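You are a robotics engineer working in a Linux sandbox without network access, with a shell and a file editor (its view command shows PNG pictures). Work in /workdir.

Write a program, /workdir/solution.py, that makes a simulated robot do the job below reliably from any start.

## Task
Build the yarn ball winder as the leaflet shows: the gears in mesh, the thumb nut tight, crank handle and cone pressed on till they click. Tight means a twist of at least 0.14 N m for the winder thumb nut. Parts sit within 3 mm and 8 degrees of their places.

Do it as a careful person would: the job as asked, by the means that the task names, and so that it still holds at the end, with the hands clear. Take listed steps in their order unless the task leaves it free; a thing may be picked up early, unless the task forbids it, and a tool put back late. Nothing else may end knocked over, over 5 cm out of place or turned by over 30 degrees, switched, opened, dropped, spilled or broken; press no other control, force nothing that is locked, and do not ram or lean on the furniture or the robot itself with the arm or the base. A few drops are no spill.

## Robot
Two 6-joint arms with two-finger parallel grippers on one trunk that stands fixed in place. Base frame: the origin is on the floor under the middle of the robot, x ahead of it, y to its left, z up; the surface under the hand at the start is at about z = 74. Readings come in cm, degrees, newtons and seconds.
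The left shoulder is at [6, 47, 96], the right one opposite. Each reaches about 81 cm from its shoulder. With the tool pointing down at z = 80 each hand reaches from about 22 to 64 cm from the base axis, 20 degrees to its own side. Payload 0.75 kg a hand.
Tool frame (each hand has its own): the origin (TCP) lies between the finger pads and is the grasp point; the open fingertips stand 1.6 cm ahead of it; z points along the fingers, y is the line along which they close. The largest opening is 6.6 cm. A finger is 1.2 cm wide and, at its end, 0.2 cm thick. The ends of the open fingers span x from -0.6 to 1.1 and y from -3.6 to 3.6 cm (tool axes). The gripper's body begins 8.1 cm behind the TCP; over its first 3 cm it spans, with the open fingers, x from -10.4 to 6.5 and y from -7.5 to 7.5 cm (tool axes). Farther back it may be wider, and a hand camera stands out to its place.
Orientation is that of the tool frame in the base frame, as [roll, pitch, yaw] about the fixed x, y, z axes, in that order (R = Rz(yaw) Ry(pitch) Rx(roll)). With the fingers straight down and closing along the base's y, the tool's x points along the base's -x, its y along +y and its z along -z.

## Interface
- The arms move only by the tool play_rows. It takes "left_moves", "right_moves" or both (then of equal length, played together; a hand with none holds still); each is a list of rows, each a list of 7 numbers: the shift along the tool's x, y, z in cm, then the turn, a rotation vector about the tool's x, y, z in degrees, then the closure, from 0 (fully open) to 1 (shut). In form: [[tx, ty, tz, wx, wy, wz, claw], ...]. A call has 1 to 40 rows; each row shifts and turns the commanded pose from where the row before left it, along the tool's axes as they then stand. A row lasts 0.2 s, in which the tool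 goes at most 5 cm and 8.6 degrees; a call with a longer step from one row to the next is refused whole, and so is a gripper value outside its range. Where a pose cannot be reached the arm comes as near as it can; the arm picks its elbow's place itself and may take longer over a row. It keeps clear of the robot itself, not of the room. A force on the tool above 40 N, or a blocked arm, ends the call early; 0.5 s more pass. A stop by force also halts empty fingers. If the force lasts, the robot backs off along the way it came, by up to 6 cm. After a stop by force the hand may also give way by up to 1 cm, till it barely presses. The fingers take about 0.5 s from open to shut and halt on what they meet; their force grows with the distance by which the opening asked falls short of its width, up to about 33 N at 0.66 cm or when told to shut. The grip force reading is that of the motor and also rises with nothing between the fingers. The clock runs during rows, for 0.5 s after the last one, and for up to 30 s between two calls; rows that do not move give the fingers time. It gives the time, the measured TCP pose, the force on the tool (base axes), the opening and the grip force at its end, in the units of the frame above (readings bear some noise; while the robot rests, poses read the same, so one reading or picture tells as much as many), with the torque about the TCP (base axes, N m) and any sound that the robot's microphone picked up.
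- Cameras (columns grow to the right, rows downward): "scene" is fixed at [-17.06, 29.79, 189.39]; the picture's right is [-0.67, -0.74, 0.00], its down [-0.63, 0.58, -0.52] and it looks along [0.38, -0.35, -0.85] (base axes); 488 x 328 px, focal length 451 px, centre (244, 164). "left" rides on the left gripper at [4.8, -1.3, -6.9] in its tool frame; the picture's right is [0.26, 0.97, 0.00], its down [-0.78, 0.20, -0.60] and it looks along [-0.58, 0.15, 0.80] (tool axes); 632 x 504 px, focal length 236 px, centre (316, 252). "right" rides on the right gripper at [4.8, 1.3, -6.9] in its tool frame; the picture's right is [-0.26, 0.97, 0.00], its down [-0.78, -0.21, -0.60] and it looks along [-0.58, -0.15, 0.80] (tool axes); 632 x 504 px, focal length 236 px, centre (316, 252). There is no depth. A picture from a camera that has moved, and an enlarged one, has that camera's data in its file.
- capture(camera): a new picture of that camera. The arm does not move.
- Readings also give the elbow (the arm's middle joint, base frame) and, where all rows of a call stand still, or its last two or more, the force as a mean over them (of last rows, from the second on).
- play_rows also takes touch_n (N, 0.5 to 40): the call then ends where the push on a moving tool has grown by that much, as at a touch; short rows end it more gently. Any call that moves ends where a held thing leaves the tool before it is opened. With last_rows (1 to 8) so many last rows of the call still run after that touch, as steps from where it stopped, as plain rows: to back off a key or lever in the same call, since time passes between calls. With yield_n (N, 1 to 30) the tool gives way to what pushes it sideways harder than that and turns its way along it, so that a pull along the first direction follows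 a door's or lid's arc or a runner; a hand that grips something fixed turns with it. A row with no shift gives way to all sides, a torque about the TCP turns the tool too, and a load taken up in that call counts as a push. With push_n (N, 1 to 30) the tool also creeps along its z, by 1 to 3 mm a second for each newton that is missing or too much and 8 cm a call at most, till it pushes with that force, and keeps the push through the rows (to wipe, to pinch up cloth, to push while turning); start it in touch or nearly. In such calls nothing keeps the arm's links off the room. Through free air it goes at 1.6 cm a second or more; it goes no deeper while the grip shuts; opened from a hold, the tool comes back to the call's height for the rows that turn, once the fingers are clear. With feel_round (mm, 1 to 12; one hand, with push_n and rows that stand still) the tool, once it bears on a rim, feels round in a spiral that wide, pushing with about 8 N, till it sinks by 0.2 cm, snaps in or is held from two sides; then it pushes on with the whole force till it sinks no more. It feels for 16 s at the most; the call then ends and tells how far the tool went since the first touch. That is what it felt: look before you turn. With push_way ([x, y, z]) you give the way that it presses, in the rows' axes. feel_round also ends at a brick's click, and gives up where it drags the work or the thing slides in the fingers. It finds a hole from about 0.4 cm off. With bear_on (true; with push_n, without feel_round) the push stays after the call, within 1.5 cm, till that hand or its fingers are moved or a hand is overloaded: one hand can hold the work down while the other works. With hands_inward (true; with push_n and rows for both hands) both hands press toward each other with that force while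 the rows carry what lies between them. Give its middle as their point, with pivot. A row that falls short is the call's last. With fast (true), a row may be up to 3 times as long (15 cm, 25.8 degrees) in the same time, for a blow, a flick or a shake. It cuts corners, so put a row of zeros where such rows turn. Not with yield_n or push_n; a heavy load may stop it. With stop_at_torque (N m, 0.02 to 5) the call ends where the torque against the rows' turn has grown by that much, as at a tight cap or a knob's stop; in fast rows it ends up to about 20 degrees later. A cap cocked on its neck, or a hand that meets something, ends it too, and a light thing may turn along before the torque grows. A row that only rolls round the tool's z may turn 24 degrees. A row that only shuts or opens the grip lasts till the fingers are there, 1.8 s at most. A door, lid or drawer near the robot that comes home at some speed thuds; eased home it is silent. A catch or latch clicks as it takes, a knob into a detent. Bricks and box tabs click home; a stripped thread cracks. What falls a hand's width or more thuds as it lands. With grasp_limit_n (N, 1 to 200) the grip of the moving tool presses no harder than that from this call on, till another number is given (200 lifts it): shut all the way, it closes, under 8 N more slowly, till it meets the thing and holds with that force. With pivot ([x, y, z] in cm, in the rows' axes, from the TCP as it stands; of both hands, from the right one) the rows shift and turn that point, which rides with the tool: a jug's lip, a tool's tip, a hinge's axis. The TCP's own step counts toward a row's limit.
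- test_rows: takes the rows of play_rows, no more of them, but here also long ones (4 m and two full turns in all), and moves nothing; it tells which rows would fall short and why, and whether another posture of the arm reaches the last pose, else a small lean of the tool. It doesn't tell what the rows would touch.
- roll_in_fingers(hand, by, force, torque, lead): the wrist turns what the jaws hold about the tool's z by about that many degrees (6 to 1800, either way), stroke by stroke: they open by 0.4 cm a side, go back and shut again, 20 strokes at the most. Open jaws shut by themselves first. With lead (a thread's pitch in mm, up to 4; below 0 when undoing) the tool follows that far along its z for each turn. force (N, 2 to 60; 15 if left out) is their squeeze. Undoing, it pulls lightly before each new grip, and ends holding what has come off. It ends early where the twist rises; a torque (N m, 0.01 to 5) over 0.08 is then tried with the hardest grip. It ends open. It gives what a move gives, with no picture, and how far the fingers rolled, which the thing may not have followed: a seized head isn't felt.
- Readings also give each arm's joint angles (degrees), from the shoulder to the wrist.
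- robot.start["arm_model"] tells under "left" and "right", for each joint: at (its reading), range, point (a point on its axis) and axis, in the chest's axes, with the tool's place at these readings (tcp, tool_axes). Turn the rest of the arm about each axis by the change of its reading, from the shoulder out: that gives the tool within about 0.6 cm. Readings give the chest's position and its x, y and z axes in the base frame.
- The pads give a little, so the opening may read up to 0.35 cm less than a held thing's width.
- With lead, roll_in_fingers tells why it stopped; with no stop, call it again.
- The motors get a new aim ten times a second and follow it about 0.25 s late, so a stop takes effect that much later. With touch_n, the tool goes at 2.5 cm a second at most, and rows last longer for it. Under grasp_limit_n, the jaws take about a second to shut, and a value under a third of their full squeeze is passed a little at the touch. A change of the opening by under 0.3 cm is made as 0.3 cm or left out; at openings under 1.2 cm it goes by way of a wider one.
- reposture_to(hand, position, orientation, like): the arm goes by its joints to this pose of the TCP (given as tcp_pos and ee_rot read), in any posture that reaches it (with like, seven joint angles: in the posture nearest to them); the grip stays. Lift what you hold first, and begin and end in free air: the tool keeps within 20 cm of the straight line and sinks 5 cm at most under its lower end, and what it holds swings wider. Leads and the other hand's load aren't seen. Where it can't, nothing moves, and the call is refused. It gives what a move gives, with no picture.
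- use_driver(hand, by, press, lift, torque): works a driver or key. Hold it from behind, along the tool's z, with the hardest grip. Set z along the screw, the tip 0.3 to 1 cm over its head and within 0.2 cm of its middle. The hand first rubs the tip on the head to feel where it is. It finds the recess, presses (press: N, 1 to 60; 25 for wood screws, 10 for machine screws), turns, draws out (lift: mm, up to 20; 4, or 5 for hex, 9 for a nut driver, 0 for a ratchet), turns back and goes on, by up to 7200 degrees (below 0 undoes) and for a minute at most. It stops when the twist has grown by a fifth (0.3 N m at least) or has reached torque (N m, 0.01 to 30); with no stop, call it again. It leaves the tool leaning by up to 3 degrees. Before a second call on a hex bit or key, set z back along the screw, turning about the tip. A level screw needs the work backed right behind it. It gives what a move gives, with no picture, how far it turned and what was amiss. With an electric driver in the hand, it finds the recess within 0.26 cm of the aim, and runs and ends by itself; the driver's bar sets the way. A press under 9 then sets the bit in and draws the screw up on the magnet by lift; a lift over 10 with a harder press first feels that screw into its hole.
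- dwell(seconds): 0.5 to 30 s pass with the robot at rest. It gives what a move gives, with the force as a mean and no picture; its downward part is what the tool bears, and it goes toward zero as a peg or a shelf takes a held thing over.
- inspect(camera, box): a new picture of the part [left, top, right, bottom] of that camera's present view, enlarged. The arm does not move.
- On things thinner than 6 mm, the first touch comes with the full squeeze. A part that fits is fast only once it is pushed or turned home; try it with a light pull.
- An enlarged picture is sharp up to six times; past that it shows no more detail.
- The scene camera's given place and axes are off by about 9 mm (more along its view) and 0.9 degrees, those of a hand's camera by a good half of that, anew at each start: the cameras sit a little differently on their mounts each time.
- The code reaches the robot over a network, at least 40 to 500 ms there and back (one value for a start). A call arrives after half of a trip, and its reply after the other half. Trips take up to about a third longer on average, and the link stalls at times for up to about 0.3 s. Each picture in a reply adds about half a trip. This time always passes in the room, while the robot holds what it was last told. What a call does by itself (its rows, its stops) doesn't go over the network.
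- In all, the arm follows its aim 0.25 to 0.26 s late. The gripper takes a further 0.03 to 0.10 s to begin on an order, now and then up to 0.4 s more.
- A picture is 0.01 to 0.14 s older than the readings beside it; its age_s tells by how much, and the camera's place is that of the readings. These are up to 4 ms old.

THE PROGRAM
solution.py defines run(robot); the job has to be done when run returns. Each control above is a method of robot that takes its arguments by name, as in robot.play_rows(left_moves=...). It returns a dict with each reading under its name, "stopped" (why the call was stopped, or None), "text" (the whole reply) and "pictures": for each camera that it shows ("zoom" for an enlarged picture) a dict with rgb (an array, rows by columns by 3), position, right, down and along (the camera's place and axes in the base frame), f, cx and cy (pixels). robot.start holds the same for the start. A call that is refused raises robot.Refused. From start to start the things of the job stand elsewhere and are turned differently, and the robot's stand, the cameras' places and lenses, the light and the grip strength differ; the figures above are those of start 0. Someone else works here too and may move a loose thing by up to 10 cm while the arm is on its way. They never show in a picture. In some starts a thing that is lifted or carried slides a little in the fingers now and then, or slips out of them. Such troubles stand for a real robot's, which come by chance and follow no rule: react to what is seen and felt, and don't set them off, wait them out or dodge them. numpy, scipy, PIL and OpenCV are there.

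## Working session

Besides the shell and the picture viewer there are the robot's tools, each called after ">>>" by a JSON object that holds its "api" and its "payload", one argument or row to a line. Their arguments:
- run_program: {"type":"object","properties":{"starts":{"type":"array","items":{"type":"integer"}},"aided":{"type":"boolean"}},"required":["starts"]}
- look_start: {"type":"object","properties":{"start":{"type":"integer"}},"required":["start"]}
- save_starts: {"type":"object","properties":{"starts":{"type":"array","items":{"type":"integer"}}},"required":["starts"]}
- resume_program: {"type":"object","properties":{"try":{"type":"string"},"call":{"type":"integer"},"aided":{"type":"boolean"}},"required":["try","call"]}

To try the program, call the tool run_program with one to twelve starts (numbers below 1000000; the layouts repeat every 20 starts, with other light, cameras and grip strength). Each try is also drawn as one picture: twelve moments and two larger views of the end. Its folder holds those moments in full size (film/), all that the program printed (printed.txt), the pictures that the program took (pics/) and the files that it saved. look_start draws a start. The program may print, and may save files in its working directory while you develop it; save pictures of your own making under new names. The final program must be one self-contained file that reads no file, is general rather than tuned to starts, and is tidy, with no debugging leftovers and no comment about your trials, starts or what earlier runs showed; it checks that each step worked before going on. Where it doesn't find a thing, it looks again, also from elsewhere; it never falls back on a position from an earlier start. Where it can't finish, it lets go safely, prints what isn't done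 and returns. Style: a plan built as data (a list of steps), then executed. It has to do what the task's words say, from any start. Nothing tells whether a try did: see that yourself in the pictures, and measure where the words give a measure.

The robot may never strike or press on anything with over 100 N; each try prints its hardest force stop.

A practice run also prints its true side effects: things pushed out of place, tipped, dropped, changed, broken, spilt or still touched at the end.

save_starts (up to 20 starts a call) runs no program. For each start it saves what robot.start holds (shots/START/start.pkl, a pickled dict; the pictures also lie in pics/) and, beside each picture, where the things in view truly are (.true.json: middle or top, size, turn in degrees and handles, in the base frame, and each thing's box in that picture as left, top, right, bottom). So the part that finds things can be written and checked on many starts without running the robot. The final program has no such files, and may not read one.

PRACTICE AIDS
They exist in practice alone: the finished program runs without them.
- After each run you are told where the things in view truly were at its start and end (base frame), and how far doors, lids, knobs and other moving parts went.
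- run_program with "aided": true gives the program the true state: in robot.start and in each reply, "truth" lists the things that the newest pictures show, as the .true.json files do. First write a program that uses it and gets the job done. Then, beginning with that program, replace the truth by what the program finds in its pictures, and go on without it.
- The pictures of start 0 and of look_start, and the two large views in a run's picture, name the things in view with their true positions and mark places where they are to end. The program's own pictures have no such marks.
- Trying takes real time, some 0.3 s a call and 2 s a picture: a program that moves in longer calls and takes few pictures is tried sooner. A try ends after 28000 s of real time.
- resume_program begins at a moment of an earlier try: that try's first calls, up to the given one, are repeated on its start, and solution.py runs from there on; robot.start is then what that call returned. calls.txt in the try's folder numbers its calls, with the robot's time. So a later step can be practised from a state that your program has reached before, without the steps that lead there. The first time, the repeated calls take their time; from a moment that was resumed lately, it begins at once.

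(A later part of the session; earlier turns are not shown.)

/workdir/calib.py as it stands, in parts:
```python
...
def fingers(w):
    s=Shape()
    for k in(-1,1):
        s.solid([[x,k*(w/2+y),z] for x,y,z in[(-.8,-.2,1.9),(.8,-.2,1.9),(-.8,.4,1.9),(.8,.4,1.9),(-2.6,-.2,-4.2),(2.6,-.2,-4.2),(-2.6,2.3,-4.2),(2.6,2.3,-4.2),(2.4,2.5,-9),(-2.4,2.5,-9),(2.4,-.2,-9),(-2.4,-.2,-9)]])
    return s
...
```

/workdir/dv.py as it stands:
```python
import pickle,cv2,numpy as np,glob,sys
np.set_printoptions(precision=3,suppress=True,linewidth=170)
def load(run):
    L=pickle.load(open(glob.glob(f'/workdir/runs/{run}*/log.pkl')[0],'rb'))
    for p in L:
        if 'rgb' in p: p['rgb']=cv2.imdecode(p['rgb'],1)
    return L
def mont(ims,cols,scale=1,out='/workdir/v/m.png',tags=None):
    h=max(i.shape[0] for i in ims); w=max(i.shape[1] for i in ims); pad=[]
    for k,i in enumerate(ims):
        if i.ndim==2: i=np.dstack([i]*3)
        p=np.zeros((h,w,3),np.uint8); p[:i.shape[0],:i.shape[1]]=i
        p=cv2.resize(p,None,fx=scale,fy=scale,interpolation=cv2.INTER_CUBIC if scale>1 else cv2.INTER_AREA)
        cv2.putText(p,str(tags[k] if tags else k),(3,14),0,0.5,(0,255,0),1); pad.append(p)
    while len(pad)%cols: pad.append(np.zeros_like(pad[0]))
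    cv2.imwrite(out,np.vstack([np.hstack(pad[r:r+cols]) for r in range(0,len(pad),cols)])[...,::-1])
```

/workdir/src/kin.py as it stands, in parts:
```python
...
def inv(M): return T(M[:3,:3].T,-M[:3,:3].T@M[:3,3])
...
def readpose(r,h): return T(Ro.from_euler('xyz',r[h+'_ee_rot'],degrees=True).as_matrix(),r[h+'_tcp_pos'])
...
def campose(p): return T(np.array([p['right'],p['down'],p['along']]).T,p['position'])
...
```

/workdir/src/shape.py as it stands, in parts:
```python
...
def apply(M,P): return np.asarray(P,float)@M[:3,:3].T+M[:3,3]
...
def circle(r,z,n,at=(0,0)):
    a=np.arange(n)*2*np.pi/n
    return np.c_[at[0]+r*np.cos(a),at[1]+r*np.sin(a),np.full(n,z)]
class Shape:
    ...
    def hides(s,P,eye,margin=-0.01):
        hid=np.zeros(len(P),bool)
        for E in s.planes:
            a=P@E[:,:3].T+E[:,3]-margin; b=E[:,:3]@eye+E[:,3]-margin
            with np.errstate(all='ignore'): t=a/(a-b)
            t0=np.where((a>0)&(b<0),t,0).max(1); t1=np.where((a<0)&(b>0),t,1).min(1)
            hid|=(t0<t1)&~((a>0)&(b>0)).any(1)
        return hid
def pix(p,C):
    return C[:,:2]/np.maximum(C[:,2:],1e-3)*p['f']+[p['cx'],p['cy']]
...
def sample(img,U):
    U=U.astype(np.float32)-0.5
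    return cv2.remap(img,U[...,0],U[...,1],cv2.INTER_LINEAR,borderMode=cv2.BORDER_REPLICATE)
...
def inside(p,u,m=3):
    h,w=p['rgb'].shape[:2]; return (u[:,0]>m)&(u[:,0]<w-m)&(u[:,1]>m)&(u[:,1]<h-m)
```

```bash
cd /workdir
cat > t10.py <<'E'
exec(open('calib.py').read())
xs=np.arange(100,-10,-.4); ys=np.arange(40,-85,-.4); X,Y=np.meshgrid(xs,ys,indexing='ij'); P=np.c_[X.ravel(),Y.ravel(),np.full(X.size,74.)]
ims=[]
for s in range(20):
    st=pickle.load(open(f'shots/{s}/start.pkl','rb')); out=np.zeros(X.shape+(3,),np.uint8)
    for h in('scene','right'):
        p=st['pictures'][h]; C=apply(inv(campose(p)),P); u=pix(p,C); k=inside(p,u)&(C[:,2]>1)
        if h!='scene': k&=~fingers(6.6).hides(apply(inv(readpose(st,h)),P),(inv(readpose(st,h))@campose(p))[:3,3])
        im=sample(p['rgb'],u.reshape(X.shape+(2,))); k=k.reshape(X.shape); out[k]=im[k]
    for y in(-50,-60,-70): out[::4,int((40-y)/.4)]=(255,0,0)
    for x in(20,60,80): out[int((100-x)/.4),::4]=(255,0,0)
    ims.append(out)
mont(ims,5,1)
E
python t10.py
```

```text
(no output)
```

View /workdir/v/m.png

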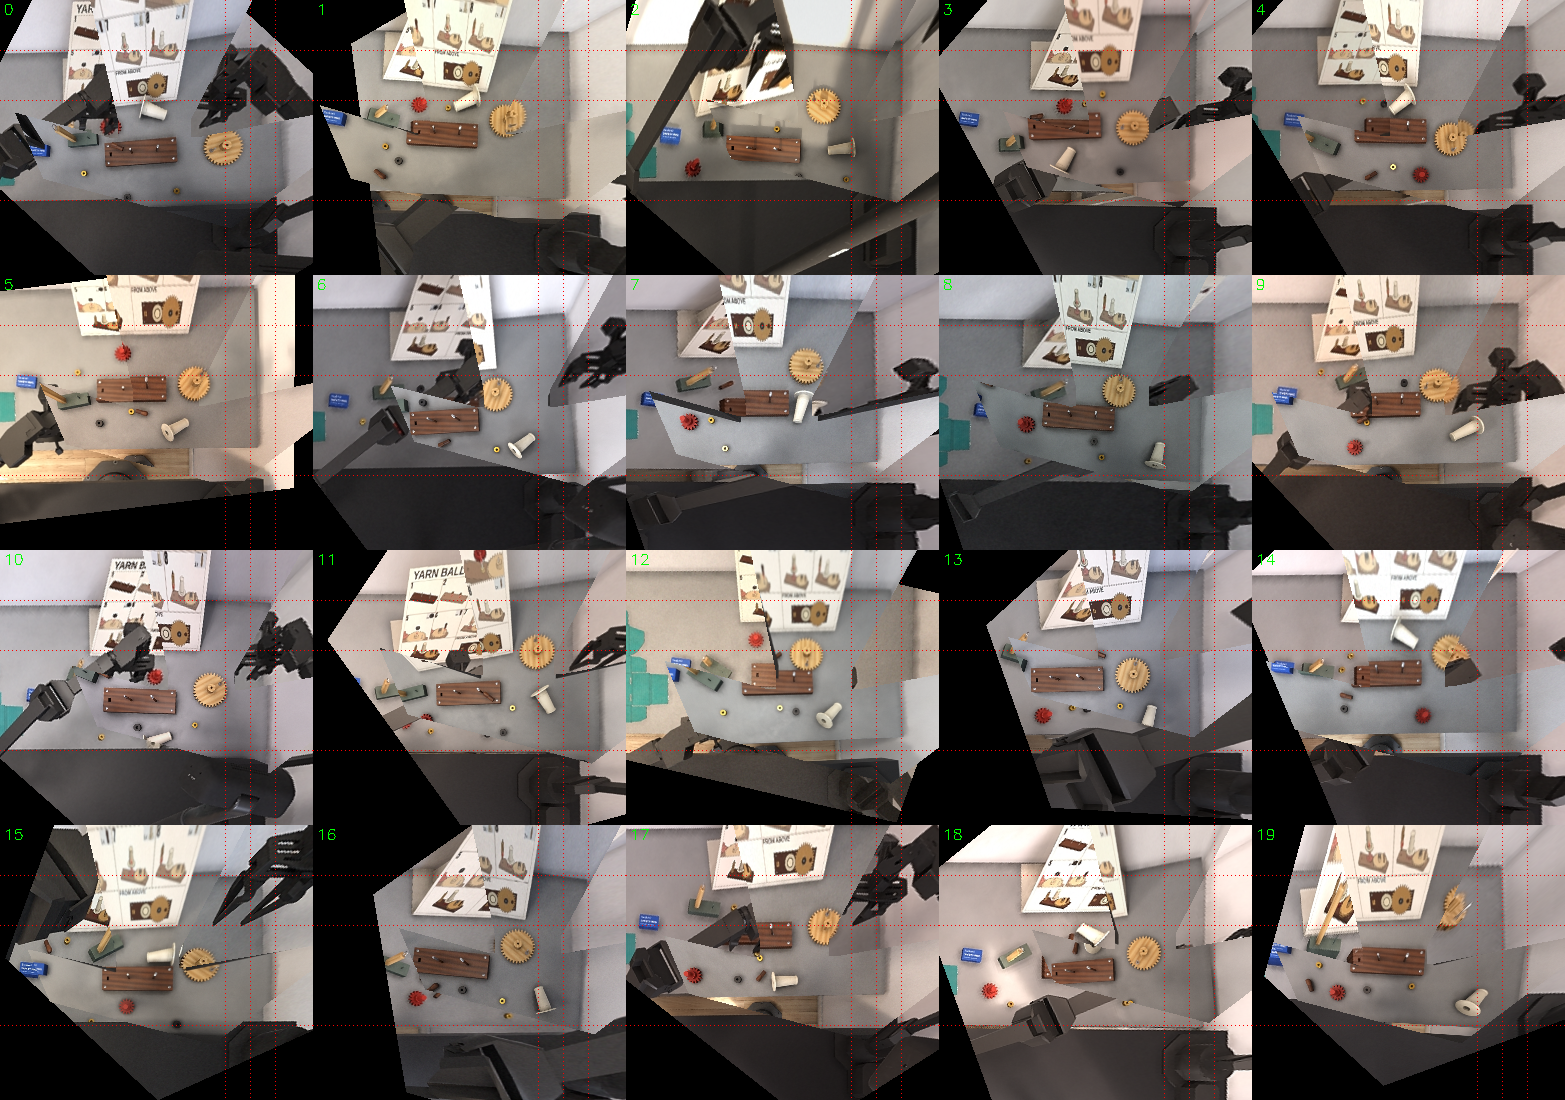

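```bash
cd /workdir && cat > t11.py <<'E'
from dv import *
import glob
ims=[]
for s in (5,17,2,14):
    st=pickle.load(open(f'shots/{s}/start.pkl','rb')); ims.append(st['pictures']['scene']['rgb']); print(st['pictures']['scene']['position'])
g=lambda im:(255*(im/255.)**.55).astype(np.uint8)
mont([g(i) for i in ims],2,1.5)
E
python t11.py
```

```text
[ 29.41 -13.24 174.13]
[-18.33  37.55 183.19]
[-47.91  55.24 163.88]
[ 14.18  66.09 180.99]
```

View /workdir/v/m.png

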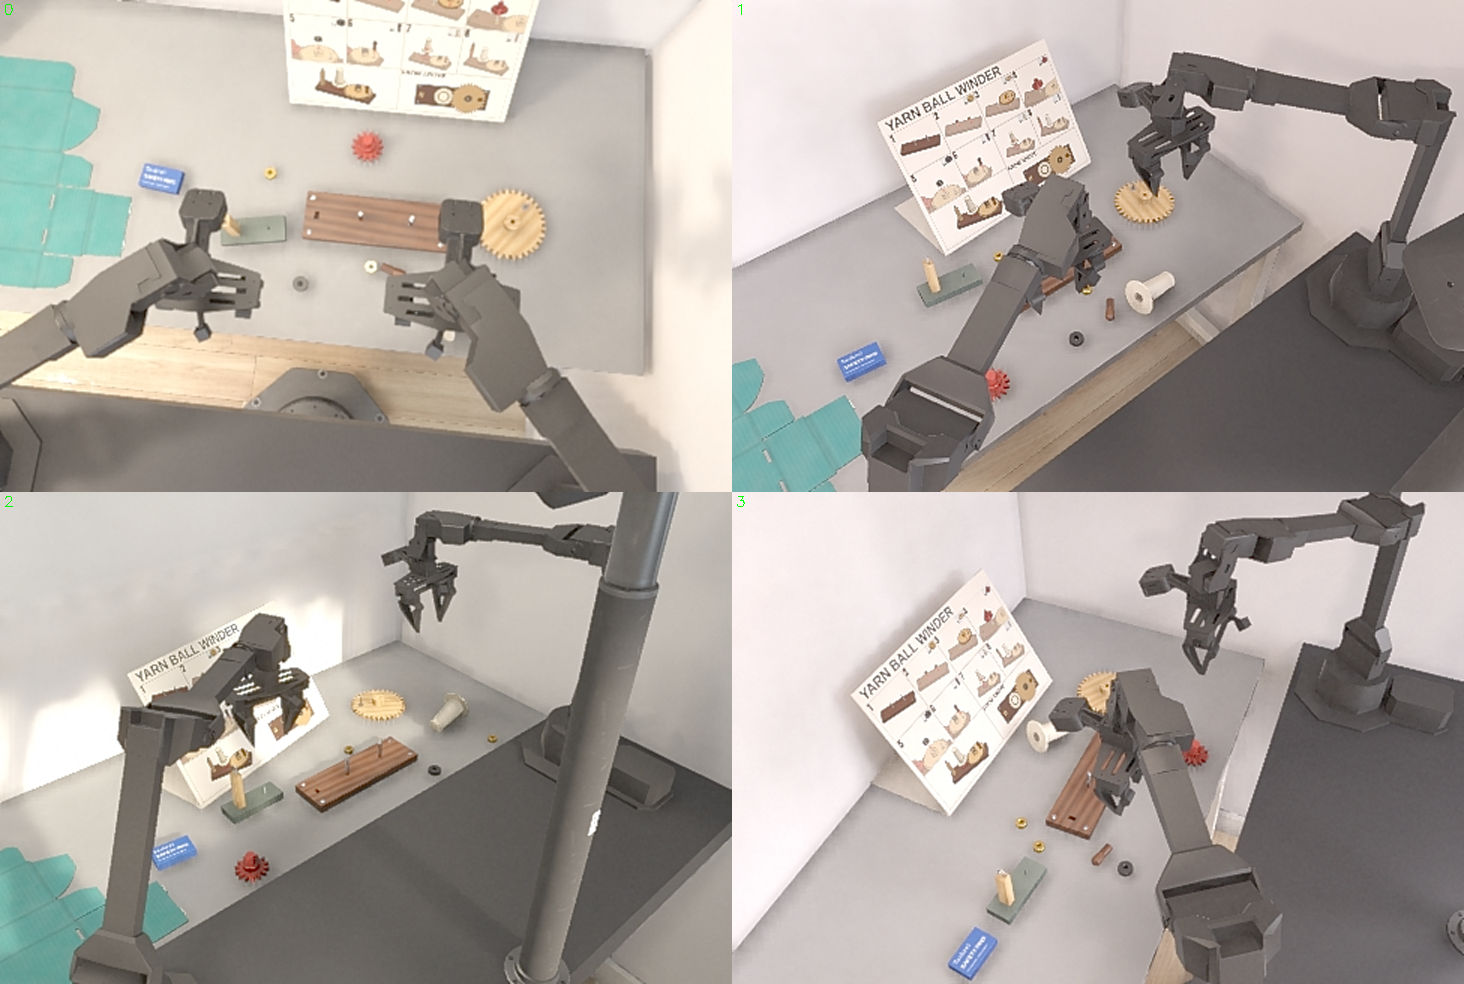

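```bash
cd /workdir && cat > t11.py <<'E'
exec(open('calib.py').read())
def ground(p,u,z):
    d=campose(p)[:3,:3]@[(u[0]-p['cx'])/p['f'],(u[1]-p['cy'])/p['f'],1]; o=np.array(p['position']); return o+d*(z-o[2])/d[2]
for s,off,pts in ((5,(0,0),[(20,386),(300,412),(520,440),(655,457)]),(17,(732,0),[(1060,470),(1250,310),(1358,233)]),(2,(0,492),[(200,935),(400,805),(570,705)]),(14,(732,492),[(1305,645),(1230,860)])):
    p=pickle.load(open(f'shots/{s}/start.pkl','rb'))['pictures']['scene']
    print(s,[ground(p,(np.array(u)-off)/1.5,83.3)[:2] for u in pts])
p=pickle.load(open(f'shots/5/start.pkl','rb'))['pictures']['scene']
print('table',[ground(p,np.array(u)/1.5,74)[:2] for u in [(643,372),(643,50),(20,312)]],'skirting',ground(p,np.array([590,425])/1.5,0))
p=pickle.load(open(f'shots/17/start.pkl','rb'))['pictures']['scene']
print('table',[ground(p,(np.array(u)-(732,0))/1.5,74)[:2] for u in [(1302,222),(1118,85)]])
L=load('005_start2'); print([(p['cam'],p['position']) for p in L])
g=lambda im:(255*(im/255.)**.55).astype(np.uint8)
ims=[]
for p in L[1:7]:
    im=g(p['rgb'])
    for x,z,c in((19,83.3,(255,0,0)),(19,81.3,(0,0,255)),(17,83.3,(0,255,0))):
        P=np.c_[np.full(60,x),np.linspace(-60,60,60),np.full(60,z)]; C=apply(inv(campose(p)),P)
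        for u in pix(p,C[C[:,2]>1]): cv2.circle(im,tuple(u.astype(int)),1,c,-1)
    ims.append(im)
mont(ims,3,.8)
E
python t11.py
```

```text
5 [array([17.883, 41.345]), array([19.401, -3.886]), array([ 19.435, -38.939]), array([ 19.483, -60.119])]
17 [array([18.179, 16.202]), array([ 21.044, -28.421]), array([ 20.81 , -59.171])]
2 [array([17.876, 30.988]), array([ 20.244, -11.624]), array([ 20.652, -64.6  ])]
14 [array([ 17.383, -62.537]), array([17.95 , -0.467])]
table [array([ 32.604, -62.519]), array([ 95.83 , -61.023]), array([29.459, 50.129])] skirting [ 17.223 -83.327   0.   ]
table [array([ 34.177, -61.121]), array([ 98.616, -61.269])]
[('scene', array([-47.91,  55.24, 163.88])), ('left', array([ 19.27,  23.09, 114.9 ])), ('right', array([ 19.23, -38.77, 115.03])), ('left', array([ 31.82,  25.05, 114.3 ])), ('right', array([ 35.65, -38.91, 114.13])), ('right', array([ 20.91, -12.61, 114.8 ])), ('right', array([ 36.77, -15.13, 114.04]))]
```

View /workdir/v/m.png

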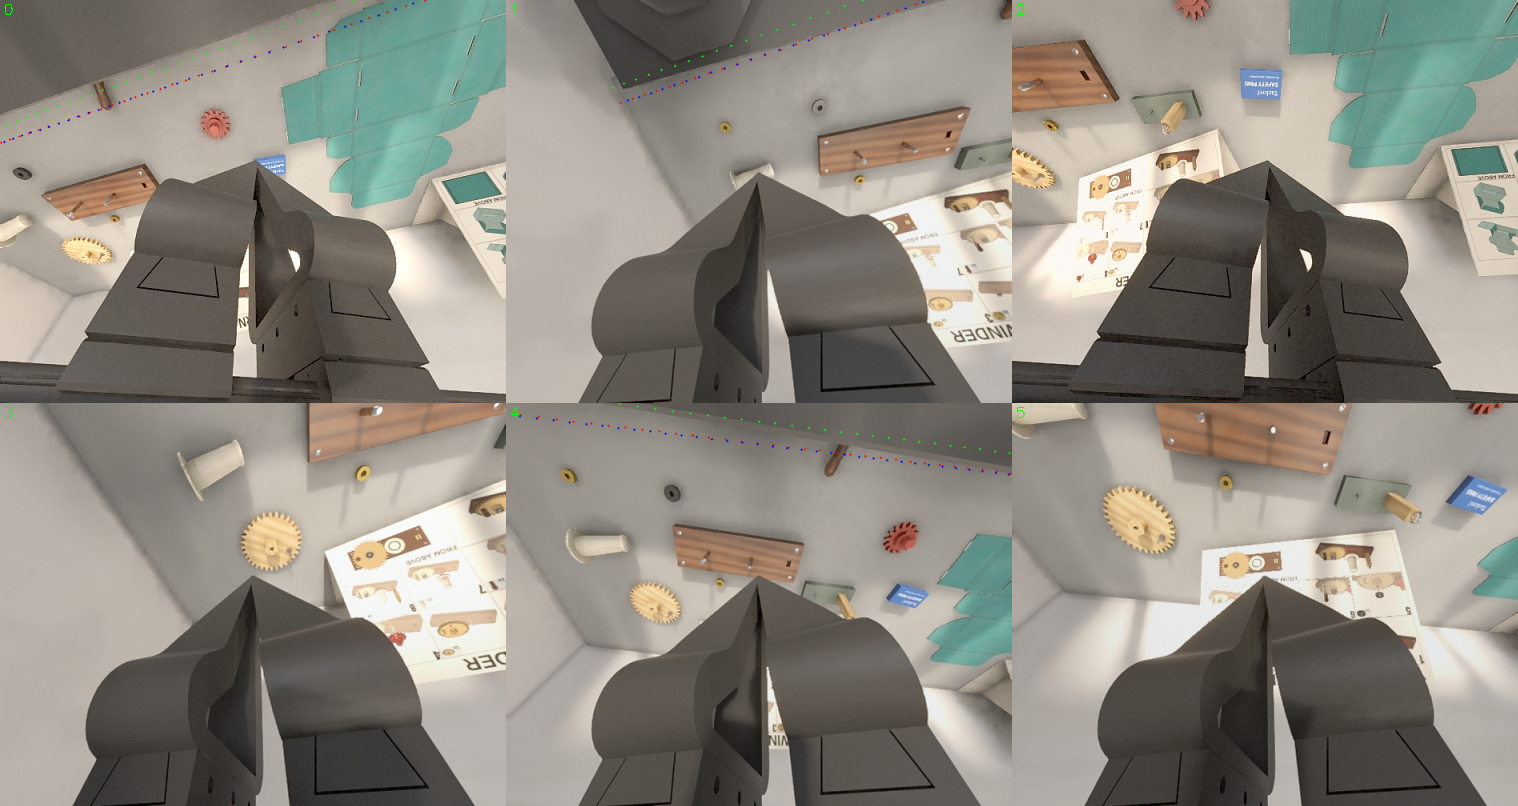

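```bash
cd /workdir
cat > t12.py <<'E'
from dv import *
import json
t=json.load(open('shots/0/pics/000_right.true.json')); print(t.keys(),t['things'][0])
crops={}
for s in range(20):
    st=pickle.load(open(f'shots/{s}/start.pkl','rb'))
    for c in('right','left'):
        im=st['pictures'][c]['rgb']
        for t in json.load(open(f'shots/{s}/pics/000_{c}.true.json'))['things']:
            b=t.get('box')
            if b is None or 'size' not in t or t['name'] in('leaflet',): continue
            cx,cy=(b[0]+b[2])/2,(b[1]+b[3])/2; r=max(b[2]-b[0],b[3]-b[1])*.8
            if cy>260 or cx<r or cx>632-r or cy<r: continue
            M=np.array([[64/(2*r),0,32-cx*64/(2*r)],[0,64/(2*r),32-cy*64/(2*r)]])
            crops.setdefault(t['name'],[]).append(cv2.warpAffine(im,M,(64,64),flags=cv2.INTER_CUBIC))
rows=[]
for k,v in crops.items():
    print(k,len(v))
    for j in range(0,min(len(v),48),24): w=v[j:j+24]; rows.append(np.hstack(w+[np.zeros((64,64,3),np.uint8)]*(24-len(w))))
cv2.imwrite('v/m.png',np.vstack(rows)[...,::-1])
E
python t12.py
```

```text
dict_keys(['time_s', 'things']) {'name': 'brass spacer', 'centre': [31.8, 10.5, 74.5], 'size': [2.2, 2.2, 1.0], 'yaw': 23.0, 'tilt': 0, 'foot_top_z': [74.0, 75.0], 'box': [471, 57, 492, 78]}
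brass spacer 48
large gear 16
small gear 23
yarn guide 9
crank handle 30
winding cone 16
parts holder 22
safety pin box 8
winder thumb nut 26
```

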